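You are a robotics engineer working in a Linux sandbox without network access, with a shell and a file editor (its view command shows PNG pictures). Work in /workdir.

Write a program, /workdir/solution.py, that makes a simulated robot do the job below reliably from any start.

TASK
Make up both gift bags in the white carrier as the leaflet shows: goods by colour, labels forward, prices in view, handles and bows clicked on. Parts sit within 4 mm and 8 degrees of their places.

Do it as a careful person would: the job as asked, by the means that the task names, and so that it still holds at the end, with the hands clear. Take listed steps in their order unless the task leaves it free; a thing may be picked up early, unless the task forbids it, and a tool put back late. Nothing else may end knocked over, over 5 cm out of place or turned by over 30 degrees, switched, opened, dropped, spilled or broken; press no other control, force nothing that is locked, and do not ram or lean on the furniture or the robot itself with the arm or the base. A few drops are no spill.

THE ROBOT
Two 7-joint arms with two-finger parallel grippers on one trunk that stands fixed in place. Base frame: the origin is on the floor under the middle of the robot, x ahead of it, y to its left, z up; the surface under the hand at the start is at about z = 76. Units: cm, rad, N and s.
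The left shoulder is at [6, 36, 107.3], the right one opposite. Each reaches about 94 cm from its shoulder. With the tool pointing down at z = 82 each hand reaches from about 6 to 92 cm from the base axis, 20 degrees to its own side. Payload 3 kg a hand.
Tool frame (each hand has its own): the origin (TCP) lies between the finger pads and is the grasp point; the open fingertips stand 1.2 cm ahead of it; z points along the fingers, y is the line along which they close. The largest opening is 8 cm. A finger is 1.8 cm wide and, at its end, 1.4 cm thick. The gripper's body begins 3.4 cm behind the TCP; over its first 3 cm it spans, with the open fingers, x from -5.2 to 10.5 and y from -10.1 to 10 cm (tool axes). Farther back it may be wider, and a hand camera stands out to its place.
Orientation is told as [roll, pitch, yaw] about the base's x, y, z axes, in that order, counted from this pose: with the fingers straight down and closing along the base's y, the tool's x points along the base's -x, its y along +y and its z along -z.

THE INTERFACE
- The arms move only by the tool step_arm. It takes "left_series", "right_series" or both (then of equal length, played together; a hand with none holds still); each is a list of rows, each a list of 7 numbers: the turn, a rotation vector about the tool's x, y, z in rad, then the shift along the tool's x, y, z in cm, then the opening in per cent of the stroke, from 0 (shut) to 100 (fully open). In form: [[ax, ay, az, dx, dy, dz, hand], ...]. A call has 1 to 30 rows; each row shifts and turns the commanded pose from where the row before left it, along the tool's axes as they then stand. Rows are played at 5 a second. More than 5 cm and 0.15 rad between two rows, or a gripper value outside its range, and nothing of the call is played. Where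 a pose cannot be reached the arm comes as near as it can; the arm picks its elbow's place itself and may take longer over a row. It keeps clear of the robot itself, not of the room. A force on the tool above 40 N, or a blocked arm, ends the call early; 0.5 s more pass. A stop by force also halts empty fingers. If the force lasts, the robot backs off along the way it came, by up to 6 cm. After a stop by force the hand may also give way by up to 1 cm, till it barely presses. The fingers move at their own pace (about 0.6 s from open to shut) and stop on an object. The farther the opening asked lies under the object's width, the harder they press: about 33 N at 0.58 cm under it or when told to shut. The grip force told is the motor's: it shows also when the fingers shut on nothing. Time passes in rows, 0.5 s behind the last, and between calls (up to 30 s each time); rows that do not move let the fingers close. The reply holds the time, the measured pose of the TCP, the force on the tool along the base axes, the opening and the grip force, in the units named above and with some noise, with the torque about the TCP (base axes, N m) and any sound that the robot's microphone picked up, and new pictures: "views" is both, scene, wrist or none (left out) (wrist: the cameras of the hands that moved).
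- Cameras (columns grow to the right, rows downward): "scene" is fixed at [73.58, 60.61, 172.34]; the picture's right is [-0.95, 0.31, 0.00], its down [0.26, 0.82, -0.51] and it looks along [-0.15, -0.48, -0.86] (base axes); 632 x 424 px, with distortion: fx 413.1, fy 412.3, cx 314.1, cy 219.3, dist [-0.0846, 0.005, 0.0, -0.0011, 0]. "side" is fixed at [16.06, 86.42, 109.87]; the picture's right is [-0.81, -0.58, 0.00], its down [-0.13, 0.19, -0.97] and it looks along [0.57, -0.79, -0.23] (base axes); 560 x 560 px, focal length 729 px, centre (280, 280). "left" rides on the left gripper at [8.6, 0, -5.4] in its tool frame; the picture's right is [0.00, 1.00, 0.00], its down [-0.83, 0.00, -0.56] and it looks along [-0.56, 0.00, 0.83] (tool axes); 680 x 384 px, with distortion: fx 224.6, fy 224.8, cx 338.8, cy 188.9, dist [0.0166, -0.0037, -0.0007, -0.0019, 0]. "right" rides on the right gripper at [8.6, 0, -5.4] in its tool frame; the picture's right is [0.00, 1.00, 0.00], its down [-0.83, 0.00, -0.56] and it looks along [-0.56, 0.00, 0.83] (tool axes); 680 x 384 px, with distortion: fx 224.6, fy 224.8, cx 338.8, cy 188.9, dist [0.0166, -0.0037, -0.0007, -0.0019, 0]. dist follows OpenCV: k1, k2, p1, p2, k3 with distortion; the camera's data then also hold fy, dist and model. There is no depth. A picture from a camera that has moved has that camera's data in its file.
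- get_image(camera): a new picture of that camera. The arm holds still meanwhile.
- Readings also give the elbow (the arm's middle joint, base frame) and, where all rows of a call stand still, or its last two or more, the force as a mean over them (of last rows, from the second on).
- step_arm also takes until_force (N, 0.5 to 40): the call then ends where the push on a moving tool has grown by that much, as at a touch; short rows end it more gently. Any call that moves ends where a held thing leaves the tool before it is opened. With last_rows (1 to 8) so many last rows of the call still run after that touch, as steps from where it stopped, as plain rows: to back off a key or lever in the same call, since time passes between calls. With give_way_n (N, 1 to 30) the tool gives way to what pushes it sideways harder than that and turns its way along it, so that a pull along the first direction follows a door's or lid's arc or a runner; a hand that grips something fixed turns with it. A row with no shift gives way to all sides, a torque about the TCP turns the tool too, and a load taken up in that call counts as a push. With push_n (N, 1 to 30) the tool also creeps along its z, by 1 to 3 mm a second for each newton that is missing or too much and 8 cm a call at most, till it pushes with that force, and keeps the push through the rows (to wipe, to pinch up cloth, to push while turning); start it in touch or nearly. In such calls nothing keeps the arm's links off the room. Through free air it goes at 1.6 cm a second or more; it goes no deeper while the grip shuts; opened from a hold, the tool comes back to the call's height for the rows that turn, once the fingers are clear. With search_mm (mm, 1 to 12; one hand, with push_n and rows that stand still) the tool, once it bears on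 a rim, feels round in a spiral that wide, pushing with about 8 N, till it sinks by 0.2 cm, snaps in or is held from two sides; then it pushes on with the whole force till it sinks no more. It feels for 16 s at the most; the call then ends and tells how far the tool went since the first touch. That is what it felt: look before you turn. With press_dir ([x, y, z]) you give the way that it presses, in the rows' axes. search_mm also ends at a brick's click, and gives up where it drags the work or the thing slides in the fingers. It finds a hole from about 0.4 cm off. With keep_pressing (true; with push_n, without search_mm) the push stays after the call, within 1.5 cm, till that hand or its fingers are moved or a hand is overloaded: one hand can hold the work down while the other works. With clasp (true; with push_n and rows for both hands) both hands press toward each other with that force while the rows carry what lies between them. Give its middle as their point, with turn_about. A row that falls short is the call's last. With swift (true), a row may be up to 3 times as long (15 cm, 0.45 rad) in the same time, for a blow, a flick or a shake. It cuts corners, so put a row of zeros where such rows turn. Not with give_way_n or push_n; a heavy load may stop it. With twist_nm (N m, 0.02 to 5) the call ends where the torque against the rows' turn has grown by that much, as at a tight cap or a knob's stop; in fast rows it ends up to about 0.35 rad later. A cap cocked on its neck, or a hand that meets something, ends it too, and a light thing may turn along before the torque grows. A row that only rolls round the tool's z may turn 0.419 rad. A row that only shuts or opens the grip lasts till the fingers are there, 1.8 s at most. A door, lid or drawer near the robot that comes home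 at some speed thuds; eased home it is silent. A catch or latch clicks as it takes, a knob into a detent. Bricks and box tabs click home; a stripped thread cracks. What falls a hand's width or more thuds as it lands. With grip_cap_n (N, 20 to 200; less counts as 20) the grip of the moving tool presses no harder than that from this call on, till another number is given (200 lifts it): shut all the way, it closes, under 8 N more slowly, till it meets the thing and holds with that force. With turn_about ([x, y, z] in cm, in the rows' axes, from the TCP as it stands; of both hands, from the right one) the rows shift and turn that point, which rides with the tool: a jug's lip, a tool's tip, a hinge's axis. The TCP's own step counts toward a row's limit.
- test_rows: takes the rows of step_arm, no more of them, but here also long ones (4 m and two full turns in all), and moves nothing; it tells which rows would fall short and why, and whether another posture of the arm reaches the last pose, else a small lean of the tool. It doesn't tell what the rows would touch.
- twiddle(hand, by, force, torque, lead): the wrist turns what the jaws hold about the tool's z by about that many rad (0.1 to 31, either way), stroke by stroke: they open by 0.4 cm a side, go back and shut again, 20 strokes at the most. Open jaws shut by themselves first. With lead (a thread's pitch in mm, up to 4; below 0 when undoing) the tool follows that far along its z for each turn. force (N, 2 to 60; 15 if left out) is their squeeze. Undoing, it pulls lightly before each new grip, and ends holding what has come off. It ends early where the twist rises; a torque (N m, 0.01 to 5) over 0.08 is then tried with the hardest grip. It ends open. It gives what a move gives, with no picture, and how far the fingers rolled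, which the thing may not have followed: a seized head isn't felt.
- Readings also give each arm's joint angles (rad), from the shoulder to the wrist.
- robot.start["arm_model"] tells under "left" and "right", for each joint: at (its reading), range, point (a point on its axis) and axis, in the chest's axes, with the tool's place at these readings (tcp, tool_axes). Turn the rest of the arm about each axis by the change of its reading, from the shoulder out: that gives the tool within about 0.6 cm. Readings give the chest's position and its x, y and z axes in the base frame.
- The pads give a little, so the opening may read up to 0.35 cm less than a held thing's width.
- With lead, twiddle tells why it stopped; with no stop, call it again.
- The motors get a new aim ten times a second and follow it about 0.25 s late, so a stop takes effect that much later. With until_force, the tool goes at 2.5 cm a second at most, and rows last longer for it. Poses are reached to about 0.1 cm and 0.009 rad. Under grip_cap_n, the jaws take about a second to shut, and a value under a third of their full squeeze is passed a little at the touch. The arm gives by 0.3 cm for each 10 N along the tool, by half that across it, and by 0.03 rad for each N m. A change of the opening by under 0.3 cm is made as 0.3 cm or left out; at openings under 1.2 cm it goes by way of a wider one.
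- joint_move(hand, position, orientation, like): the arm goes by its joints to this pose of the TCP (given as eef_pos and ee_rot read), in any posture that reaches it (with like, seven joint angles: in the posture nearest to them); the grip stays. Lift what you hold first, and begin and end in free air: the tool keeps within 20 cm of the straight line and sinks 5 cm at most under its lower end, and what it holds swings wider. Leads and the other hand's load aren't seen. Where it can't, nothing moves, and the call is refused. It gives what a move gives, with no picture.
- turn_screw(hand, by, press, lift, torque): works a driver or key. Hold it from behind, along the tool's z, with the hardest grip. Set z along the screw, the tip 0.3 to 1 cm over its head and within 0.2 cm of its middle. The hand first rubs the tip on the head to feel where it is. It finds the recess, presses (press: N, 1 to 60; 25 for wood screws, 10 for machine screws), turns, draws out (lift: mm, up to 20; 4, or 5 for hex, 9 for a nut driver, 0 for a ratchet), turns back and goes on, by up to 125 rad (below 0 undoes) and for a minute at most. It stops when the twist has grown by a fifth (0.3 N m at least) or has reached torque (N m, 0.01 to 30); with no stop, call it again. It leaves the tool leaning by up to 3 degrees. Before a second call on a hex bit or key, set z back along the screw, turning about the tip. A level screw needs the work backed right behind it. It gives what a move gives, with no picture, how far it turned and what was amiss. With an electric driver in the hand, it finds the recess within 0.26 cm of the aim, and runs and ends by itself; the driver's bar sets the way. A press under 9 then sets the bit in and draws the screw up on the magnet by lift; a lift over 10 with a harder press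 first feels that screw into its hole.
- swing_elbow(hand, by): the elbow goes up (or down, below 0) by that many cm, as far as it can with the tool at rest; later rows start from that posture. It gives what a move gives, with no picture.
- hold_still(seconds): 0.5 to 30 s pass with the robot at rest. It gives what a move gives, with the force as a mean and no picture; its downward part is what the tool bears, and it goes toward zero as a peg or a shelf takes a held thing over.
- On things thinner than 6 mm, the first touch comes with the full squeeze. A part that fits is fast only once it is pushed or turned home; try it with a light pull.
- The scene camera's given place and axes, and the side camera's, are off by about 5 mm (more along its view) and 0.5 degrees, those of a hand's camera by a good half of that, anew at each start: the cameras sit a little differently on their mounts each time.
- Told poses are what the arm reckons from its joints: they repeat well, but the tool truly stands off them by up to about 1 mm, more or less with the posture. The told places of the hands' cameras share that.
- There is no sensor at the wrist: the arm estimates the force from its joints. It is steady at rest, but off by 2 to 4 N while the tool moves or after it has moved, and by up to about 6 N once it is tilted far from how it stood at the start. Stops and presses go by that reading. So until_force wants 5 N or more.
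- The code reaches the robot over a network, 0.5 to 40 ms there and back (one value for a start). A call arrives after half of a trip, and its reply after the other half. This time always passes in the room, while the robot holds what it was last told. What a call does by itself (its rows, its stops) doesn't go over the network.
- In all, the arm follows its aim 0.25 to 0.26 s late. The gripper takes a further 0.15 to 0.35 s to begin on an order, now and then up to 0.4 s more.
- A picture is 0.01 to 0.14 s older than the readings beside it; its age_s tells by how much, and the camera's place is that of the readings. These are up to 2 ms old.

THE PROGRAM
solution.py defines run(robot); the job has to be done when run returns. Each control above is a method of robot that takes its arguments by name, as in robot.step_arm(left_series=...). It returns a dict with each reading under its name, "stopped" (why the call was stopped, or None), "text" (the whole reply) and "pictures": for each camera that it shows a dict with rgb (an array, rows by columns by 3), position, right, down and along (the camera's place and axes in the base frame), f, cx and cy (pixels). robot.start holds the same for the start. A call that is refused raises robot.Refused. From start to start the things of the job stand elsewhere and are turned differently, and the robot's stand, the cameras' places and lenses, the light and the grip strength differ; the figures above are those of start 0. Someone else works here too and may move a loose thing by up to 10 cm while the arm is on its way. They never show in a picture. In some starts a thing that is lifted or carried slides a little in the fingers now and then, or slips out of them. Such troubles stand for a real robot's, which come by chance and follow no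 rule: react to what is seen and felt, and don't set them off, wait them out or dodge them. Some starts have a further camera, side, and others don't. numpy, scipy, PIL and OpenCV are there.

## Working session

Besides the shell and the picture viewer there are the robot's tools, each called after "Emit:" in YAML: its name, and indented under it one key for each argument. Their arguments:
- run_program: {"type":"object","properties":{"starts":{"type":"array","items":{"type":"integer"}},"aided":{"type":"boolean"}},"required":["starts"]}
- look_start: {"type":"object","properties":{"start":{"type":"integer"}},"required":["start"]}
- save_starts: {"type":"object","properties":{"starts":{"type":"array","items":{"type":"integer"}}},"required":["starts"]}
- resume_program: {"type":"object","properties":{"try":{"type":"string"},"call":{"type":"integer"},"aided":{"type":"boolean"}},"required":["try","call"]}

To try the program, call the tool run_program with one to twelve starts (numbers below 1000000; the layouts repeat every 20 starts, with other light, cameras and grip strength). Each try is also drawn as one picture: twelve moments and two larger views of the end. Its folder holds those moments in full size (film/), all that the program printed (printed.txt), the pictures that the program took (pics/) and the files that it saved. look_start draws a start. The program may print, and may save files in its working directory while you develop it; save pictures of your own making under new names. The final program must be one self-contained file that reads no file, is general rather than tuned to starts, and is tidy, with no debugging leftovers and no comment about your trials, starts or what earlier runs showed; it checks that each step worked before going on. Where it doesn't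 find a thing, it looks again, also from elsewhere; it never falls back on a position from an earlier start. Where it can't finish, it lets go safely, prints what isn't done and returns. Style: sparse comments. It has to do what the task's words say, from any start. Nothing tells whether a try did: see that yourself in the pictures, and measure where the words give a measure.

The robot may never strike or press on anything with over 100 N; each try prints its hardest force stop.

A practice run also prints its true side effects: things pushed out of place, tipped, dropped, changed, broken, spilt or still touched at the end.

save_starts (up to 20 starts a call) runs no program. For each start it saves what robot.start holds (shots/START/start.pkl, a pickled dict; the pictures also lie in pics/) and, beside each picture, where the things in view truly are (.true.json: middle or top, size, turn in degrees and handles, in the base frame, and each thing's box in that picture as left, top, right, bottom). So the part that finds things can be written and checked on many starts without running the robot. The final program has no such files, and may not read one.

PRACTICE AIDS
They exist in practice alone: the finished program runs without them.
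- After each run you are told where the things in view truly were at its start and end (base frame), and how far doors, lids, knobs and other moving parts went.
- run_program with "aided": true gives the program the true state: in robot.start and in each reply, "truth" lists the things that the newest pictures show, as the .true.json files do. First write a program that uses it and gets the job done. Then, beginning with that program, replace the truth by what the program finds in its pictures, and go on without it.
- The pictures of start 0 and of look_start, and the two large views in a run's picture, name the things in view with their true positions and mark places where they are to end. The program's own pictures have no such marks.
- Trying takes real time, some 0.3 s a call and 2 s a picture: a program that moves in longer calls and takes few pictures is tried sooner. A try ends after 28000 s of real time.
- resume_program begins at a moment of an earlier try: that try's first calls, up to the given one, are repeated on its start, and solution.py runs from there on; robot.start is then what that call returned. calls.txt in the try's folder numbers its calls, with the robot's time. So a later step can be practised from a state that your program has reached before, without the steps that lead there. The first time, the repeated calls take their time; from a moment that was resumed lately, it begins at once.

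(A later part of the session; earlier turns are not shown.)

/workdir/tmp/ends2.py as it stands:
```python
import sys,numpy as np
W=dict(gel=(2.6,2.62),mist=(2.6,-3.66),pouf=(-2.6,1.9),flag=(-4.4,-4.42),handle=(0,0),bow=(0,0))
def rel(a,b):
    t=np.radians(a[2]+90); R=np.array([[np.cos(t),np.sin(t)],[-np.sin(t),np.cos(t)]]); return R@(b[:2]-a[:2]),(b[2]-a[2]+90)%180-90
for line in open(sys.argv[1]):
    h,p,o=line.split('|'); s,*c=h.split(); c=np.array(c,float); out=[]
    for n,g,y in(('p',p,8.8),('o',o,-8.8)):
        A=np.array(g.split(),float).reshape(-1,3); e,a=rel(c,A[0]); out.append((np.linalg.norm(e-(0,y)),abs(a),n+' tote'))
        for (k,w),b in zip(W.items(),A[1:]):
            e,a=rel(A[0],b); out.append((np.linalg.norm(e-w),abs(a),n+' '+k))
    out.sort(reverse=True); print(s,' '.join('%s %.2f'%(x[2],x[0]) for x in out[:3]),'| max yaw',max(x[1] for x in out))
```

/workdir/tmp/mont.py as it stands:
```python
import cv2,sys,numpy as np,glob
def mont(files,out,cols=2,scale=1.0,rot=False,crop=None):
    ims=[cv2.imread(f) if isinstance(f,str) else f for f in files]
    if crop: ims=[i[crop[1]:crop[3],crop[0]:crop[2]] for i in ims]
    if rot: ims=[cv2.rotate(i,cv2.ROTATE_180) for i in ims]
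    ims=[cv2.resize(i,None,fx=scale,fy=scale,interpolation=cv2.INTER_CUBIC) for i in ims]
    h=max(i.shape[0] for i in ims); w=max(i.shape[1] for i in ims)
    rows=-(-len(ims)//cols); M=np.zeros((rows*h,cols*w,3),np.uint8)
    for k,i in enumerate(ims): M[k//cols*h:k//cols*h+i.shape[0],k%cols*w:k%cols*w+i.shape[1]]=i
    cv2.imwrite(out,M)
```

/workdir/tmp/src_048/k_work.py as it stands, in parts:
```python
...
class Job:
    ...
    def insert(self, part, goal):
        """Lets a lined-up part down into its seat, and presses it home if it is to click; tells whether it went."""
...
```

Emit:
run_program:
  starts: [260,261,262,264,243,246,247,248,249,252,258,279]

```text
start 260: the program ran to its end; ended at 1102 s after 515 calls; force stops 0; side effects: none; picture: runs/048_start260/film.png
truly, at the start (base frame, cm): white bag carrier middle [72.5, -0.7, 77.2], turned -87.0 degrees; purple gift tote middle [77.4, 37.7, 81.5], turned -90.0 degrees; violet shower gel middle [61.8, -42.9, 85.3], turned -90.0 degrees; violet body mist middle [86.1, -17.2, 85.7], turned 94.0 degrees; purple rose pouf middle [61.1, 22.7, 81.4], turned -90.0 degrees; price flag middle [75.7, 22.0, 81.5], turned -90.0 degrees; orange gift tote middle [62.9, 43.7, 81.5], turned -76.0 degrees; citrus shower gel middle [74.1, -43.1, 85.3], turned -137.0 degrees; citrus body mist middle [59.8, -33.9, 86.5], turned -38.0 degrees; orange rose pouf middle [68.7, 22.7, 81.4], turned -90.0 degrees; price flag middle [81.2, 22.0, 81.5], turned -90.0 degrees; purple tote handle middle [79.8, -33.5, 85.0], turned -90.0 degrees; purple clip bow middle [56.9, -16.1, 77.3], turned -105.0 degrees; orange tote handle middle [85.3, -33.5, 85.0], turned -90.0 degrees; orange clip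 bow middle [70.0, -25.3, 80.9], turned -90.0 degrees; bag board middle [70.5, 31.5, 77.5], turned -90.0 degrees
truly, at the end (base frame, cm): white bag carrier middle [72.5, -0.7, 77.2], turned -87.0 degrees; purple gift tote middle [72.0, 8.1, 81.7], turned -87.0 degrees; violet shower gel middle [74.6, 11.0, 85.9], turned -85.0 degrees; violet body mist middle [74.8, 4.5, 87.1], turned -90.0 degrees; purple rose pouf middle [69.4, 9.9, 86.1], turned -89.0 degrees; price flag middle [68.6, -14.1, 86.2], turned -87.0 degrees; orange gift tote middle [73.0, -9.4, 81.7], turned -87.0 degrees; citrus shower gel middle [75.3, -6.7, 85.9], turned -88.0 degrees; citrus body mist middle [75.7, -12.9, 87.1], turned -85.0 degrees; orange rose pouf middle [70.2, -7.7, 86.1], turned -87.0 degrees; price flag middle [68.0, 3.5, 86.2], turned -87.0 degrees; purple tote handle middle [72.0, 8.1, 91.8], turned -87.0 degrees; purple clip bow middle [72.0, 8.1, 102.2], turned -87.0 degrees; orange tote handle middle [73.0, -9.4, 91.8], turned -86.0 degrees; orange clip bow middle [72.9, -9.4, 102.2], turned -88.0 degrees; water glass middle [60.0, -63.3, 81.3], turned -90.0 degrees
Both bags are made up.

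start 261: the program ran to its end; ended at 1329 s after 585 calls; force stops 0; side effects: none; picture: runs/048_start261/film.png
truly, at the start (base frame, cm): white bag carrier middle [74.0, -1.0, 77.2], turned -90.0 degrees; purple gift tote middle [77.4, 37.7, 81.5], turned -90.0 degrees; violet shower gel middle [61.8, -42.9, 85.3], turned -90.0 degrees; violet body mist middle [83.8, -21.6, 86.5], turned -97.0 degrees; purple rose pouf middle [61.1, 22.7, 81.4], turned -90.0 degrees; price flag middle [75.7, 22.0, 81.5], turned -90.0 degrees; orange gift tote middle [63.6, 37.7, 81.5], turned -90.0 degrees; citrus shower gel middle [70.0, -42.9, 85.3], turned -90.0 degrees; citrus body mist middle [59.3, -33.7, 86.5], turned 50.0 degrees; orange rose pouf middle [68.7, 22.7, 81.4], turned -90.0 degrees; price flag middle [81.2, 22.0, 81.5], turned -90.0 degrees; purple tote handle middle [79.8, -33.5, 85.0], turned -90.0 degrees; purple clip bow middle [57.3, -21.5, 77.9], turned 78.0 degrees; orange tote handle middle [85.3, -33.5, 85.0], turned -90.0 degrees; orange clip bow middle [67.3, -24.2, 78.8], turned -97.0 degrees; bag board middle [70.5, 31.5, 77.5], turned -90.0 degrees
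truly, at the end (base frame, cm): white bag carrier middle [74.0, -1.0, 77.2], turned -90.0 degrees; purple gift tote middle [74.1, 7.9, 81.7], turned -90.0 degrees; violet shower gel middle [76.8, 10.7, 85.9], turned -89.0 degrees; violet body mist middle [76.8, 4.1, 87.1], turned -90.0 degrees; purple rose pouf middle [71.6, 9.9, 86.1], turned -92.0 degrees; price flag middle [69.6, -14.2, 86.2], turned -90.0 degrees; orange gift tote middle [74.0, -9.8, 81.7], turned -90.0 degrees; citrus shower gel middle [76.6, -7.2, 85.9], turned -94.0 degrees; citrus body mist middle [76.6, -13.5, 87.1], turned -94.0 degrees; orange rose pouf middle [71.5, -7.8, 86.1], turned -90.0 degrees; price flag middle [69.4, 3.5, 86.2], turned -90.0 degrees; purple tote handle middle [74.1, 7.9, 91.8], turned -90.0 degrees; purple clip bow middle [74.1, 7.9, 102.2], turned -91.0 degrees; orange tote handle middle [74.0, -9.8, 91.8], turned -90.0 degrees; orange clip bow middle [74.0, -9.8, 102.2], turned -91.0 degrees; water glass middle [60.0, -63.3, 81.3], turned -90.0 degrees
Both bags are made up.

start 262: the program ran to its end; ended at 1466 s after 675 calls; force stops 0; side effects: none; picture: runs/048_start262/film.png
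truly, at the start (base frame, cm): white bag carrier middle [79.0, 4.0, 77.2], turned -90.0 degrees; purple gift tote middle [80.7, 44.6, 81.5], turned -87.0 degrees; violet shower gel middle [68.2, -35.2, 85.3], turned -2.0 degrees; violet body mist middle [75.0, -29.4, 86.5], turned -90.0 degrees; purple rose pouf middle [65.3, 20.6, 80.6], turned -160.0 degrees; price flag middle [79.9, 28.9, 81.5], turned -87.0 degrees; orange gift tote middle [66.9, 43.8, 81.5], turned -87.0 degrees; citrus shower gel middle [75.0, -37.9, 85.3], turned -90.0 degrees; citrus body mist middle [80.5, -22.1, 86.5], turned -8.0 degrees; orange rose pouf middle [72.9, 29.2, 81.4], turned -87.0 degrees; price flag middle [85.4, 29.2, 81.5], turned -87.0 degrees; purple tote handle middle [84.8, -28.5, 85.0], turned -90.0 degrees; purple clip bow middle [63.4, -16.6, 78.1], turned 36.0 degrees; orange tote handle middle [90.3, -28.5, 85.0], turned -90.0 degrees; orange clip bow middle [72.5, -17.7, 78.8], turned -128.0 degrees; bag board middle [74.1, 38.0, 77.5], turned -87.0 degrees
truly, at the end (base frame, cm): white bag carrier middle [79.0, 4.0, 77.2], turned -90.0 degrees; purple gift tote middle [79.1, 12.7, 81.7], turned -90.0 degrees; violet shower gel middle [81.8, 15.2, 85.9], turned -91.0 degrees; violet body mist middle [81.6, 9.1, 87.1], turned -90.0 degrees; purple rose pouf middle [76.4, 14.6, 86.1], turned -91.0 degrees; price flag middle [74.4, -9.1, 86.2], turned -91.0 degrees; orange gift tote middle [79.0, -4.8, 81.7], turned -91.0 degrees; citrus shower gel middle [81.7, -2.0, 85.9], turned -90.0 degrees; citrus body mist middle [81.5, -8.4, 87.1], turned -90.0 degrees; orange rose pouf middle [76.4, -2.9, 86.1], turned -90.0 degrees; price flag middle [74.5,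 8.3, 86.2], turned -91.0 degrees; purple tote handle middle [79.1, 12.7, 91.8], turned -91.0 degrees; purple clip bow middle [79.1, 12.7, 102.2], turned -93.0 degrees; orange tote handle middle [79.0, -4.8, 91.8], turned -90.0 degrees; orange clip bow middle [79.0, -4.8, 102.2], turned -91.0 degrees; water glass middle [65.0, -58.3, 81.3], turned -90.0 degrees
stopped in row 5 (left hand): the held thing left the tool; the commanded pose is now the measured one
the purple tote slipped out of the hand
stopped in row 7 (right hand): the held thing left the tool; the commanded pose is now the measured one
the purple handle slipped out of the hand
Both bags are made up.

start 264: the program ran to its end; ended at 1445 s after 675 calls; force stops 0; side effects: violet handle on the floor; picture: runs/048_start264/film.png
truly, at the start (base frame, cm): white bag carrier middle [71.5, -1.1, 77.2], turned -88.0 degrees; purple gift tote middle [77.4, 37.7, 81.5], turned -90.0 degrees; violet shower gel middle [63.8, -42.2, 85.3], turned -90.0 degrees; violet body mist middle [69.4, -32.6, 86.5], turned -162.0 degrees; purple rose pouf middle [61.1, 22.7, 81.4], turned -90.0 degrees; price flag middle [75.7, 22.0, 81.5], turned -90.0 degrees; orange gift tote middle [63.6, 37.7, 81.5], turned -90.0 degrees; citrus shower gel middle [72.0, -42.2, 85.3], turned -90.0 degrees; citrus body mist middle [60.8, -33.3, 86.5], turned -52.0 degrees; orange rose pouf middle [68.7, 22.7, 81.4], turned -90.0 degrees; price flag middle [81.2, 22.0, 81.5], turned -90.0 degrees; purple tote handle middle [81.7, -32.7, 85.0], turned -90.0 degrees; purple clip bow middle [60.7, -25.4, 78.6], turned -74.0 degrees; orange tote handle middle [87.2, -32.7, 85.0], turned -90.0 degrees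; orange clip bow middle [74.4, -24.9, 78.8], turned 99.0 degrees; bag board middle [70.5, 31.5, 77.5], turned -90.0 degrees
truly, at the end (base frame, cm): white bag carrier middle [71.5, -1.1, 77.2], turned -88.0 degrees; purple gift tote middle [71.3, 7.6, 81.7], turned -88.0 degrees; violet shower gel middle [73.8, 10.5, 85.9], turned -87.0 degrees; violet body mist middle [73.9, 4.0, 87.1], turned -89.0 degrees; purple rose pouf middle [68.6, 9.5, 86.1], turned -88.0 degrees; price flag middle [67.8, -14.2, 86.2], turned -88.0 degrees; orange gift tote middle [71.9, -9.7, 81.7], turned -88.0 degrees; citrus shower gel middle [74.6, -7.0, 85.9], turned -91.0 degrees; citrus body mist middle [74.5, -13.3, 87.1], turned -87.0 degrees; orange rose pouf middle [69.2, -8.0, 86.1], turned -88.0 degrees; price flag middle [66.9, 3.0, 86.2], turned -88.0 degrees; purple tote handle middle [45.2, 41.1, 0.3], turned -113.0 degrees; purple clip bow middle [60.0, -25.8, 78.1], turned -76.0 degrees; orange tote handle middle [71.9, -9.7, 91.8], turned -88.0 degrees; orange clip bow middle [71.9, -9.7, 102.2], turned -88.0 degrees; water glass middle [60.0, -63.3, 81.3], turned -90.0 degrees
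the orange mist is not where it was
stopped in row 19 (right hand): the held thing left the tool; the commanded pose is now the measured one
the purple handle slipped out of the hand
the purple handle was not found
the purple handle was not found
the purple handle was not found
the orange bow could not be taken
Not done: purple handle onto purple tote, purple bow onto purple handle

start 243: the program ran to its end; ended at 1307 s after 600 calls; force stops 0; side effects: none; picture: runs/048_start243/film.png
truly, at the start (base frame, cm): white bag carrier middle [78.1, 4.1, 77.2], turned -93.0 degrees; purple gift tote middle [82.4, 42.7, 81.5], turned -90.0 degrees; violet shower gel middle [69.1, -36.7, 85.3], turned 2.0 degrees; violet body mist middle [80.1, -28.8, 86.5], turned 5.0 degrees; purple rose pouf middle [63.6, 21.0, 80.6], turned 152.0 degrees; price flag middle [80.7, 27.0, 81.5], turned -90.0 degrees; orange gift tote middle [68.6, 42.7, 81.5], turned -90.0 degrees; citrus shower gel middle [76.2, -38.0, 85.3], turned -87.0 degrees; citrus body mist middle [67.7, -29.9, 86.5], turned -87.0 degrees; orange rose pouf middle [73.7, 27.7, 81.4], turned -90.0 degrees; price flag middle [86.2, 27.0, 81.5], turned -90.0 degrees; purple tote handle middle [85.6, -28.2, 85.0], turned -87.0 degrees; purple clip bow middle [63.7, -21.6, 78.3], turned -107.0 degrees; orange tote handle middle [91.1, -27.9, 85.0], turned -87.0 degrees; orange clip bow middle [74.0, -20.8, 80.3], turned 86.0 degrees; bottle board middle [78.6, -28.5, 78.4], turned -87.0 degrees
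truly, at the end (base frame, cm): white bag carrier middle [78.1, 4.1, 77.2], turned -93.0 degrees; purple gift tote middle [78.7, 12.8, 81.7], turned -93.0 degrees; violet shower gel middle [81.5, 15.3, 85.9], turned -93.0 degrees; violet body mist middle [81.1, 9.1, 87.1], turned -92.0 degrees; purple rose pouf middle [76.3, 14.8, 86.1], turned -94.0 degrees; price flag middle [73.1, -8.8, 86.2], turned -94.0 degrees; orange gift tote middle [77.6, -4.7, 81.7], turned -94.0 degrees; citrus shower gel middle [80.3, -2.2, 85.9], turned -97.0 degrees; citrus body mist middle [79.9, -8.6, 87.1], turned -96.0 degrees; orange rose pouf middle [75.0, -2.7, 86.1], turned -94.0 degrees; price flag middle [73.9, 8.7, 86.2], turned -93.0 degrees; purple tote handle middle [78.7, 12.8, 91.8], turned -93.0 degrees; purple clip bow middle [78.7, 12.8, 102.2], turned -95.0 degrees; orange tote handle middle [77.6, -4.7, 91.8], turned -93.0 degrees; orange clip bow middle [77.6, -4.7, 102.2], turned -93.0 degrees; water glass middle [65.0, -58.3, 81.3], turned -90.0 degrees
the orange bow is not where it was
Both bags are made up.

start 246: the program ran to its end; ended at 1245 s after 557 calls; force stops 0; side effects: none; picture: runs/048_start246/film.png
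truly, at the start (base frame, cm): white bag carrier middle [74.0, 9.0, 77.2], turned -90.0 degrees; purple gift tote middle [77.4, 47.7, 81.5], turned -90.0 degrees; violet shower gel middle [59.7, -32.2, 85.3], turned -8.0 degrees; violet body mist middle [70.2, -24.2, 86.5], turned -86.0 degrees; purple rose pouf middle [61.1, 32.7, 81.4], turned -90.0 degrees; price flag middle [75.7, 32.0, 81.5], turned -90.0 degrees; orange gift tote middle [63.6, 47.7, 81.5], turned -90.0 degrees; citrus shower gel middle [74.2, -31.0, 85.3], turned 18.0 degrees; citrus body mist middle [60.2, -24.1, 86.5], turned 110.0 degrees; orange rose pouf middle [68.7, 32.7, 81.4], turned -90.0 degrees; price flag middle [81.2, 32.0, 81.5], turned -90.0 degrees; purple tote handle middle [79.9, -22.6, 85.0], turned -86.0 degrees; purple clip bow middle [60.7, -8.2, 77.6], turned -102.0 degrees; orange tote handle middle [85.4, -22.2, 85.0], turned -86.0 degrees; orange clip bow middle [69.5, -15.2, 80.9], turned -86.0 degrees; water glass middle [60.0, -53.3, 81.3], turned -90.0 degrees
truly, at the end (base frame, cm): white bag carrier middle [74.0, 9.0, 77.2], turned -90.0 degrees; purple gift tote middle [74.1, 17.8, 81.7], turned -90.0 degrees; violet shower gel middle [76.8, 20.5, 85.9], turned -89.0 degrees; violet body mist middle [76.8, 14.2, 87.1], turned -90.0 degrees; purple rose pouf middle [71.6, 19.7, 86.1], turned -92.0 degrees; price flag middle [69.4, -4.2, 86.2], turned -90.0 degrees; orange gift tote middle [74.0, 0.2, 81.7], turned -90.0 degrees; citrus shower gel middle [76.5, 2.8, 85.9], turned -93.0 degrees; citrus body mist middle [76.5, -3.4, 87.1], turned -88.0 degrees; orange rose pouf middle [71.2, 2.2, 86.1], turned -90.0 degrees; price flag middle [69.9,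 13.4, 86.2], turned -90.0 degrees; purple tote handle middle [74.1, 17.8, 91.8], turned -90.0 degrees; purple clip bow middle [74.1, 17.8, 102.2], turned -91.0 degrees; orange tote handle middle [74.0, 0.2, 91.8], turned -90.0 degrees; orange clip bow middle [74.0, 0.2, 102.2], turned -90.0 degrees; empty gift bag back handle middle [71.5, -59.8, 100.7], turned -88.0 degrees
Both bags are made up.

start 247: the program ran to its end; ended at 1211 s after 563 calls; force stops 0; side effects: none; picture: runs/048_start247/film.png
truly, at the start (base frame, cm): white bag carrier middle [78.7, -1.1, 77.2], turned -87.0 degrees; purple gift tote middle [82.4, 37.7, 81.5], turned -90.0 degrees; violet shower gel middle [64.1, -41.2, 85.3], turned -169.0 degrees; violet body mist middle [75.0, -34.4, 86.5], turned -90.0 degrees; purple rose pouf middle [66.1, 22.7, 81.4], turned -90.0 degrees; price flag middle [80.7, 22.0, 81.5], turned -90.0 degrees; orange gift tote middle [68.0, 41.1, 81.5], turned 71.0 degrees; citrus shower gel middle [78.0, -43.3, 85.3], turned -22.0 degrees; citrus body mist middle [66.8, -34.4, 86.5], turned -90.0 degrees; orange rose pouf middle [64.7, 14.6, 80.6], turned -87.0 degrees; price flag middle [86.2, 22.0, 81.5], turned -90.0 degrees; purple tote handle middle [84.8, -33.5, 85.0], turned -90.0 degrees; purple clip bow middle [63.7, -17.8, 77.7], turned -123.0 degrees; orange tote handle middle [90.3, -33.5, 85.0], turned -90.0 degrees; orange clip bow middle [69.5, -29.2, 79.0], turned -67.0 degrees; bag board middle [75.5, 31.5, 77.5], turned -90.0 degrees
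truly, at the end (base frame, cm): white bag carrier middle [78.7, -1.1, 77.2], turned -87.0 degrees; purple gift tote middle [78.3, 7.7, 81.7], turned -87.0 degrees; violet shower gel middle [80.8, 10.4, 85.9], turned -87.0 degrees; violet body mist middle [81.2, 4.2, 87.1], turned -87.0 degrees; purple rose pouf middle [75.6, 9.4, 86.1], turned -86.0 degrees; price flag middle [74.3, 3.0, 86.2], turned -87.0 degrees; orange gift tote middle [79.2, -9.8, 81.7], turned -87.0 degrees; citrus shower gel middle [81.7, -6.9, 85.9], turned -86.0 degrees; citrus body mist middle [81.9, -13.2, 87.1], turned -86.0 degrees; orange rose pouf middle [76.4, -7.9, 86.1], turned -86.0 degrees; price flag middle [74.9, -14.4, 86.2], turned -87.0 degrees; purple tote handle middle [78.3, 7.7, 91.8], turned -87.0 degrees; purple clip bow middle [78.3, 7.7, 102.2], turned -89.0 degrees; orange tote handle middle [79.2, -9.8, 91.8], turned -87.0 degrees; orange clip bow middle [79.2, -9.8, 102.2], turned -85.0 degrees; water glass middle [65.0, -63.3, 81.3], turned -90.0 degrees
Both bags are made up.

start 248: the program ran to its end; ended at 1168 s after 544 calls; force stops 0; side effects: none; picture: runs/048_start248/film.png
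truly, at the start (base frame, cm): white bag carrier middle [79.0, 4.0, 77.2], turned -90.0 degrees; purple gift tote middle [82.4, 42.7, 81.5], turned -90.0 degrees; violet shower gel middle [66.8, -37.9, 85.3], turned -90.0 degrees; violet body mist middle [77.1, -29.3, 86.5], turned 154.0 degrees; purple rose pouf middle [66.1, 27.7, 81.4], turned -90.0 degrees; price flag middle [80.7, 27.0, 81.5], turned -90.0 degrees; orange gift tote middle [68.6, 42.7, 81.5], turned -90.0 degrees; citrus shower gel middle [75.0, -37.9, 85.3], turned -90.0 degrees; citrus body mist middle [66.8, -29.4, 86.5], turned -90.0 degrees; orange rose pouf middle [73.7, 27.7, 81.4], turned -90.0 degrees; price flag middle [86.2, 27.0, 81.5], turned -90.0 degrees; purple tote handle middle [84.8, -28.5, 85.0], turned -90.0 degrees; purple clip bow middle [63.9, -16.6, 78.1], turned 44.0 degrees; orange tote handle middle [90.3, -28.5, 85.0], turned -90.0 degrees; orange clip bow middle [77.1, -17.3, 78.8], turned 120.0 degrees; bottle board middle [77.8, -28.5, 78.4], turned -90.0 degrees
truly, at the end (base frame, cm): white bag carrier middle [79.0, 4.0, 77.2], turned -90.0 degrees; purple gift tote middle [79.1, 12.7, 81.7], turned -90.0 degrees; violet shower gel middle [81.7, 15.3, 85.9], turned -90.0 degrees; violet body mist middle [81.7, 9.0, 87.1], turned -90.0 degrees; purple rose pouf middle [76.4, 14.6, 86.1], turned -90.0 degrees; price flag middle [74.5, -9.1, 86.2], turned -90.0 degrees; orange gift tote middle [79.1, -4.7, 81.7], turned -90.0 degrees; citrus shower gel middle [81.6, -1.9, 85.9], turned -88.0 degrees; citrus body mist middle [81.7, -8.3, 87.1], turned -89.0 degrees; orange rose pouf middle [76.5, -2.8, 86.1], turned -90.0 degrees; price flag middle [74.6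, 8.3, 86.2], turned -91.0 degrees; purple tote handle middle [79.1, 12.7, 91.8], turned -90.0 degrees; purple clip bow middle [79.1, 12.7, 102.2], turned -91.0 degrees; orange tote handle middle [79.1, -4.7, 91.8], turned -90.0 degrees; orange clip bow middle [79.1, -4.7, 102.2], turned -91.0 degrees; water glass middle [65.0, -58.3, 81.3], turned -90.0 degrees
Both bags are made up.

start 249: the program ran to its end; ended at 1212 s after 544 calls; force stops 0; side effects: none; picture: runs/048_start249/film.png
truly, at the start (base frame, cm): white bag carrier middle [74.0, -1.0, 77.2], turned -90.0 degrees; purple gift tote middle [76.9, 38.7, 81.5], turned -90.0 degrees; violet shower gel middle [62.0, -41.1, 85.3], turned -123.0 degrees; violet body mist middle [70.0, -34.4, 86.5], turned -90.0 degrees; purple rose pouf middle [60.6, 23.7, 81.4], turned -90.0 degrees; price flag middle [75.2, 23.0, 81.5], turned -90.0 degrees; orange gift tote middle [63.4, 37.7, 81.5], turned -99.0 degrees; citrus shower gel middle [70.0, -42.9, 85.3], turned -90.0 degrees; citrus body mist middle [62.5, -17.1, 85.7], turned 13.0 degrees; orange rose pouf middle [68.2, 23.7, 81.4], turned -90.0 degrees; price flag middle [80.7, 23.0, 81.5], turned -90.0 degrees; purple tote handle middle [79.8, -33.5, 85.0], turned -90.0 degrees; purple clip bow middle [56.6, -25.7, 77.8], turned 123.0 degrees; orange tote handle middle [85.3, -33.5, 85.0], turned -90.0 degrees; orange clip bow middle [70.0, -25.3, 80.9], turned -90.0 degrees; gift bag leaflet middle [89.2, 20.0, 90.8], turned -90.0 degrees
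truly, at the end (base frame, cm): white bag carrier middle [74.0, -1.0, 77.2], turned -90.0 degrees; purple gift tote middle [73.9, 7.7, 81.7], turned -90.0 degrees; violet shower gel middle [76.4, 10.2, 85.9], turned -92.0 degrees; violet body mist middle [76.5, 3.9, 87.1], turned -90.0 degrees; purple rose pouf middle [71.3, 9.6, 86.1], turned -91.0 degrees; price flag middle [69.8, -14.2, 86.2], turned -90.0 degrees; orange gift tote middle [74.1, -9.7, 81.7], turned -90.0 degrees; citrus shower gel middle [76.8, -7.2, 85.9], turned -90.0 degrees; citrus body mist middle [76.6, -13.5, 87.1], turned -93.0 degrees; orange rose pouf middle [71.4, -7.8, 86.1], turned -90.0 degrees; price flag middle [69.6, 3.2, 86.2], turned -90.0 degrees; purple tote handle middle [73.9, 7.7, 91.8], turned -90.0 degrees; purple clip bow middle [73.9, 7.7, 102.2], turned -87.0 degrees; orange tote handle middle [74.1, -9.7, 91.8], turned -90.0 degrees; orange clip bow middle [74.1, -9.7, 102.2], turned -91.0 degrees; empty gift bag back handle middle [71.5, -69.8, 100.7], turned -88.0 degrees
the purple bow could not be taken
Both bags are made up.

start 252: the program ran to its end; ended at 1469 s after 675 calls; force stops 0; side effects: none; picture: runs/048_start252/film.png
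truly, at the start (base frame, cm): white bag carrier middle [77.4, 4.4, 77.2], turned -90.0 degrees; purple gift tote middle [82.4, 42.7, 81.5], turned -90.0 degrees; violet shower gel middle [66.8, -37.6, 85.3], turned -94.0 degrees; violet body mist middle [81.1, -29.7, 86.5], turned -91.0 degrees; purple rose pouf middle [66.1, 27.7, 81.4], turned -90.0 degrees; price flag middle [80.7, 27.0, 81.5], turned -90.0 degrees; orange gift tote middle [68.6, 42.7, 81.5], turned -90.0 degrees; citrus shower gel middle [75.0, -38.1, 85.3], turned -94.0 degrees; citrus body mist middle [69.3, -30.5, 86.5], turned -3.0 degrees; orange rose pouf middle [73.7, 27.7, 81.4], turned -90.0 degrees; price flag middle [86.2, 27.0, 81.5], turned -90.0 degrees; purple tote handle middle [85.4, -29.3, 85.0], turned -94.0 degrees; purple clip bow middle [67.9, -20.0, 80.9], turned -94.0 degrees; orange tote handle middle [90.9, -29.7, 85.0], turned -94.0 degrees; orange clip bow middle [78.0, -23.4, 78.8], turned 48.0 degrees; bottle board middle [78.4, -28.9, 78.4], turned -94.0 degrees
truly, at the end (base frame, cm): white bag carrier middle [77.4, 4.4, 77.2], turned -90.0 degrees; purple gift tote middle [77.5, 13.1, 81.7], turned -90.0 degrees; violet shower gel middle [80.2, 15.7, 85.9], turned -91.0 degrees; violet body mist middle [80.0, 9.4, 87.1], turned -91.0 degrees; purple rose pouf middle [75.0, 15.0, 86.1], turned -90.0 degrees; price flag middle [73.0, -8.7, 86.2], turned -92.0 degrees; orange gift tote middle [77.4, -4.4, 81.7], turned -90.0 degrees; citrus shower gel middle [80.2, -1.7, 85.9], turned -92.0 degrees; citrus body mist middle [79.9, -8.1, 87.1], turned -91.0 degrees; orange rose pouf middle [74.8, -2.3, 86.1], turned -90.0 degrees; price flag middle [72.9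, 8.7, 86.2], turned -90.0 degrees; purple tote handle middle [77.5, 13.1, 91.8], turned -90.0 degrees; purple clip bow middle [77.5, 13.1, 102.2], turned -90.0 degrees; orange tote handle middle [77.4, -4.4, 91.8], turned -91.0 degrees; orange clip bow middle [77.4, -4.4, 102.2], turned -89.0 degrees; water glass middle [65.0, -58.3, 81.3], turned -90.0 degrees
stopped in row 20 (left hand): the held thing left the tool; the commanded pose is now the measured one
the orange tote slipped out of the hand
stopped in row 4 (right hand): the held thing left the tool; the commanded pose is now the measured one
the purple gel slipped out of the hand
Both bags are made up.

start 258: the program ran to its end; ended at 1540 s after 681 calls; force stops 0; side effects: none; picture: runs/048_start258/film.png
truly, at the start (base frame, cm): white bag carrier middle [73.9, -11.0, 77.2], turned -90.0 degrees; purple gift tote middle [77.4, 27.7, 81.5], turned -90.0 degrees; violet shower gel middle [62.6, -53.0, 85.3], turned -93.0 degrees; violet body mist middle [75.9, -44.8, 86.5], turned 146.0 degrees; purple rose pouf middle [63.7, 22.7, 81.4], turned -175.0 degrees; price flag middle [75.7, 12.0, 81.5], turned -90.0 degrees; orange gift tote middle [63.5, 34.7, 81.5], turned -90.0 degrees; citrus shower gel middle [74.0, -53.2, 85.3], turned 131.0 degrees; citrus body mist middle [63.0, -44.5, 86.5], turned -93.0 degrees; orange rose pouf middle [61.5, 5.1, 80.6], turned 78.0 degrees; price flag middle [81.2, 12.0, 81.5], turned -90.0 degrees; purple tote handle middle [81.1, -44.4, 85.0], turned -93.0 degrees; purple clip bow middle [59.3, -34.4, 78.0], turned 71.0 degrees; orange tote handle middle [86.6, -44.7, 85.0], turned -93.0 degrees; orange clip bow middle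 [71.6, -35.8, 80.9], turned -93.0 degrees; bag board middle [70.5, 21.5, 77.5], turned -90.0 degrees
truly, at the end (base frame, cm): white bag carrier middle [73.9, -11.0, 77.2], turned -90.0 degrees; purple gift tote middle [73.9, -2.3, 81.7], turned -90.0 degrees; violet shower gel middle [76.6, 0.2, 85.9], turned -94.0 degrees; violet body mist middle [76.6, -6.0, 87.1], turned -91.0 degrees; purple rose pouf middle [71.3, -0.3, 86.1], turned -91.0 degrees; price flag middle [69.1, -24.1, 86.2], turned -90.0 degrees; orange gift tote middle [73.8, -19.8, 81.7], turned -90.0 degrees; citrus shower gel middle [76.5, -17.0, 85.9], turned -91.0 degrees; citrus body mist middle [76.2, -23.4, 87.1], turned -90.0 degrees; orange rose pouf middle [71.1, -17.9, 86.1], turned -90.0 degrees; price flag middle [69.3, -6.7, 86.2], turned -90.0 degrees; purple tote handle middle [73.9, -2.3, 91.8], turned -90.0 degrees; purple clip bow middle [73.9, -2.3, 102.2], turned -91.0 degrees; orange tote handle middle [73.8, -19.8, 91.8], turned -90.0 degrees; orange clip bow middle [73.7, -19.8, 102.2], turned -90.0 degrees; 25 dollar hang tag middle [58.8, 48.7, 76.0], turned 177.0 degrees
the orange pouf did not go in
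the orange pouf did not go in
the orange pouf did not go in
the orange pouf did not go in
the orange pouf did not go in
Both bags are made up.

start 279: the program ran to its end; ended at 1297 s after 552 calls; force stops 0; side effects: none; picture: runs/048_start279/film.png
truly, at the start (base frame, cm): white bag carrier middle [69.0, 9.0, 77.2], turned -90.0 degrees; purple gift tote middle [72.4, 47.7, 81.5], turned -90.0 degrees; violet shower gel middle [56.8, -32.9, 85.3], turned -90.0 degrees; violet body mist middle [80.7, 0.7, 78.3], turned 3.0 degrees; purple rose pouf middle [56.1, 32.7, 81.4], turned -90.0 degrees; price flag middle [70.7, 32.0, 81.5], turned -90.0 degrees; orange gift tote middle [57.3, 49.1, 81.5], turned 70.0 degrees; citrus shower gel middle [67.1, -33.2, 85.3], turned -10.0 degrees; citrus body mist middle [66.8, -25.6, 86.5], turned -123.0 degrees; orange rose pouf middle [63.7, 32.7, 81.4], turned -90.0 degrees; price flag middle [76.2, 32.0, 81.5], turned -90.0 degrees; purple tote handle middle [74.8, -23.5, 85.0], turned -90.0 degrees; purple clip bow middle [57.7, -10.5, 78.2], turned 172.0 degrees; orange tote handle middle [80.3, -23.5, 85.0], turned -90.0 degrees; orange clip bow middle [65.0, -15.3, 80.9], turned -90.0 degrees; bottle board middle [67.8, -23.5, 78.4], turned -90.0 degrees
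truly, at the end (base frame, cm): white bag carrier middle [69.0, 9.0, 77.2], turned -90.0 degrees; purple gift tote middle [69.1, 17.7, 81.7], turned -90.0 degrees; violet shower gel middle [71.7, 20.5, 85.9], turned -87.0 degrees; violet body mist middle [71.7, 13.9, 87.1], turned -93.0 degrees; purple rose pouf middle [66.5, 19.8, 86.1], turned -91.0 degrees; price flag middle [64.6, -4.1, 86.2], turned -90.0 degrees; orange gift tote middle [68.9, 0.3, 81.7], turned -90.0 degrees; citrus shower gel middle [71.4, 2.8, 85.9], turned -94.0 degrees; citrus body mist middle [71.4, -3.3, 87.1], turned -88.0 degrees; orange rose pouf middle [66.3, 2.2, 86.1], turned -89.0 degrees; price flag middle [64.7, 13.2, 86.2], turned -90.0 degrees; purple tote handle middle [69.1, 17.7, 91.8], turned -89.0 degrees; purple clip bow middle [69.1, 17.7, 102.2], turned -89.0 degrees; orange tote handle middle [68.9, 0.3, 91.8], turned -90.0 degrees; orange clip bow middle [68.9, 0.3, 102.2], turned -91.0 degrees; empty gift bag back handle middle [66.5, -59.8, 100.7], turned -88.0 degrees
the purple mist is not where it was
Both bags are made up.
```

```bash
cd /workdir && cat > tmp/endtxt/048.txt <<'EOF'
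260 72.5 -0.7 -87 | 72.0 8.1 -87 74.6 11.0 -85 74.8 4.5 -90 69.4 9.9 -89 68.0 3.5 -87 72.0 8.1 -87 72.0 8.1 -87 | 73.0 -9.4 -87 75.3 -6.7 -88 75.7 -12.9 -85 70.2 -7.7 -87 68.6 -14.1 -87 73.0 -9.4 -86 72.9 -9.4 -88
261 74.0 -1.0 -90 | 74.1 7.9 -90 76.8 10.7 -89 76.8 4.1 -90 71.6 9.9 -92 69.4 3.5 -90 74.1 7.9 -90 74.1 7.9 -91 | 74.0 -9.8 -90 76.6 -7.2 -94 76.6 -13.5 -94 71.5 -7.8 -90 69.6 -14.2 -90 74.0 -9.8 -90 74.0 -9.8 -91
262 79.0 4.0 -90 | 79.1 12.7 -90 81.8 15.2 -91 81.6 9.1 -90 76.4 14.6 -91 74.5 8.3 -91 79.1 12.7 -91 79.1 12.7 -93 | 79.0 -4.8 -91 81.7 -2.0 -90 81.5 -8.4 -90 76.4 -2.9 -90 74.4 -9.1 -91 79.0 -4.8 -90 79.0 -4.8 -91
243 78.1 4.1 -93 | 78.7 12.8 -93 81.5 15.3 -93 81.1 9.1 -92 76.3 14.8 -94 73.9 8.7 -93 78.7 12.8 -93 78.7 12.8 -95 | 77.6 -4.7 -94 80.3 -2.2 -97 79.9 -8.6 -96 75.0 -2.7 -94 73.1 -8.8 -94 77.6 -4.7 -93 77.6 -4.7 -93
246 74.0 9.0 -90 | 74.1 17.8 -90 76.8 20.5 -89 76.8 14.2 -90 71.6 19.7 -92 69.9 13.4 -90 74.1 17.8 -90 74.1 17.8 -91 | 74.0 0.2 -90 76.5 2.8 -93 76.5 -3.4 -88 71.2 2.2 -90 69.4 -4.2 -90 74.0 0.2 -90 74.0 0.2 -90
247 78.7 -1.1 -87 | 78.3 7.7 -87 80.8 10.4 -87 81.2 4.2 -87 75.6 9.4 -86 74.3 3.0 -87 78.3 7.7 -87 78.3 7.7 -89 | 79.2 -9.8 -87 81.7 -6.9 -86 81.9 -13.2 -86 76.4 -7.9 -86 74.9 -14.4 -87 79.2 -9.8 -87 79.2 -9.8 -85
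248 79.0 4.0 -90 | 79.1 12.7 -90 81.7 15.3 -90 81.7 9.0 -90 76.4 14.6 -90 74.6 8.3 -91 79.1 12.7 -90 79.1 12.7 -91 | 79.1 -4.7 -90 81.6 -1.9 -88 81.7 -8.3 -89 76.5 -2.8 -90 74.5 -9.1 -90 79.1 -4.7 -90 79.1 -4.7 -91
249 74.0 -1.0 -90 | 73.9 7.7 -90 76.4 10.2 -92 76.5 3.9 -90 71.3 9.6 -91 69.6 3.2 -90 73.9 7.7 -90 73.9 7.7 -87 | 74.1 -9.7 -90 76.8 -7.2 -90 76.6 -13.5 -93 71.4 -7.8 -90 69.8 -14.2 -90 74.1 -9.7 -90 74.1 -9.7 -91
252 77.4 4.4 -90 | 77.5 13.1 -90 80.2 15.7 -91 80.0 9.4 -91 75.0 15.0 -90 72.9 8.7 -90 77.5 13.1 -90 77.5 13.1 -90 | 77.4 -4.4 -90 80.2 -1.7 -92 79.9 -8.1 -91 74.8 -2.3 -90 73.0 -8.7 -92 77.4 -4.4 -91 77.4 -4.4 -89
258 73.9 -11.0 -90 | 73.9 -2.3 -90 76.6 0.2 -94 76.6 -6.0 -91 71.3 -0.3 -91 69.3 -6.7 -90 73.9 -2.3 -90 73.9 -2.3 -91 | 73.8 -19.8 -90 76.5 -17.0 -91 76.2 -23.4 -90 71.1 -17.9 -90 69.1 -24.1 -90 73.8 -19.8 -90 73.7 -19.8 -90
279 69.0 9.0 -90 | 69.1 17.7 -90 71.7 20.5 -87 71.7 13.9 -93 66.5 19.8 -91 64.7 13.2 -90 69.1 17.7 -89 69.1 17.7 -89 | 68.9 0.3 -90 71.4 2.8 -94 71.4 -3.3 -88 66.3 2.2 -89 64.6 -4.1 -90 68.9 0.3 -90 68.9 0.3 -91
EOF
python tmp/ends2.py tmp/endtxt/048.txt
python - <<'EOF'
import sys,glob,cv2
sys.path.insert(0,'tmp')
from mont import mont
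ds=sorted(glob.glob('runs/048_start*'))
for part,sel in enumerate((ds[:6],ds[6:])):
    ims=[]
    for d in sel:
        fs=sorted(glob.glob(d+'/film/*.png'))
        for f in (fs[0],fs[-1]):
            im=cv2.imread(f); cv2.putText(im,d[-3:]+' '+f.split('/')[-1],(5,20),0,0.7,(0,0,255),2); ims.append(im)
    mont(ims,f'tmp/end048_{part}.png',cols=4,scale=0.75)
EOF
head -5 runs/048_start264/calls.txt | cut -c1-300; grep -n "left the tool" runs/048_start264/calls.txt | cut -c1-300; cat tmp/tr.py | head -40
```

```text
260 o flag 0.24 p gel 0.20 p flag 0.17 | max yaw 3.0
261 p flag 0.30 p gel 0.21 p mist 0.17 | max yaw 4.0
262 o gel 0.23 p flag 0.20 p gel 0.16 | max yaw 3.0
243 o flag 0.20 p flag 0.19 p tote 0.16 | max yaw 3.0
246 o pouf 0.22 p flag 0.20 o flag 0.20 | max yaw 3.0
247 o pouf 0.17 p flag 0.17 o gel 0.15 | max yaw 2.0
248 o gel 0.21 o flag 0.20 p tote 0.14 | max yaw 2.0
249 o mist 0.17 o gel 0.16 p gel 0.16 | max yaw 3.0
252 o gel 0.22 p flag 0.20 o pouf 0.20 | max yaw 2.0
258 o flag 0.32 o mist 0.21 o gel 0.21 | max yaw 4.0
279 p pouf 0.20 p gel 0.18 o gel 0.16 | max yaw 4.0
1 1.1 s step_arm
2 2.2 s step_arm
3 4.8 s step_arm
4 7.5 s step_arm
5 7.5 s get_image
import sys,re,glob
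# tr.py RUN START [from-regex [to-regex]] [-v]
a=[x for x in sys.argv[1:] if x[:1]!='-']; v='-v' in sys.argv; q='-q' in sys.argv
L=open('/workdir/runs/%03d_start%s/trace.txt'%(int(a[0]),a[1])).read().split('\n')
i=next((k for k,l in enumerate(L) if re.search(a[2] if len(a)>2 else 'INSTALL',l)),0)
j=next((k for k,l in enumerate(L) if k>i and len(a)>3 and re.search(a[3],l)),len(L))
for l in L[i:j]:
    l=re.sub(r"(left|right) joints allow a turn about the tool's z of: \[[^\]]*\]( / )?",'',l)
    l=re.sub(r"stopped in row (\d+) \(\w+ hand\): the force on the tool changed by as much as was asked",r'TOUCH r\1',l).replace("'until_force': ",'uf').replace('tilt ','t')
    l=l.replace("; the commanded pose now lies on the row's line, as far along as the tool got",'')
    l=re.sub(r'(?<=\S) +',' ',l).replace('[ ','[')
    if not v and l.startswith('  #') and ('view' in l or 1) and not re.search(r'TOUCH|stop|click|thud|sound|push_n|short|left the|\] w [\d.]+ \S',l): continue
    if q and (l.startswith('    fit') or l.startswith('checkpoint')): continue
    print(l[:330])
```

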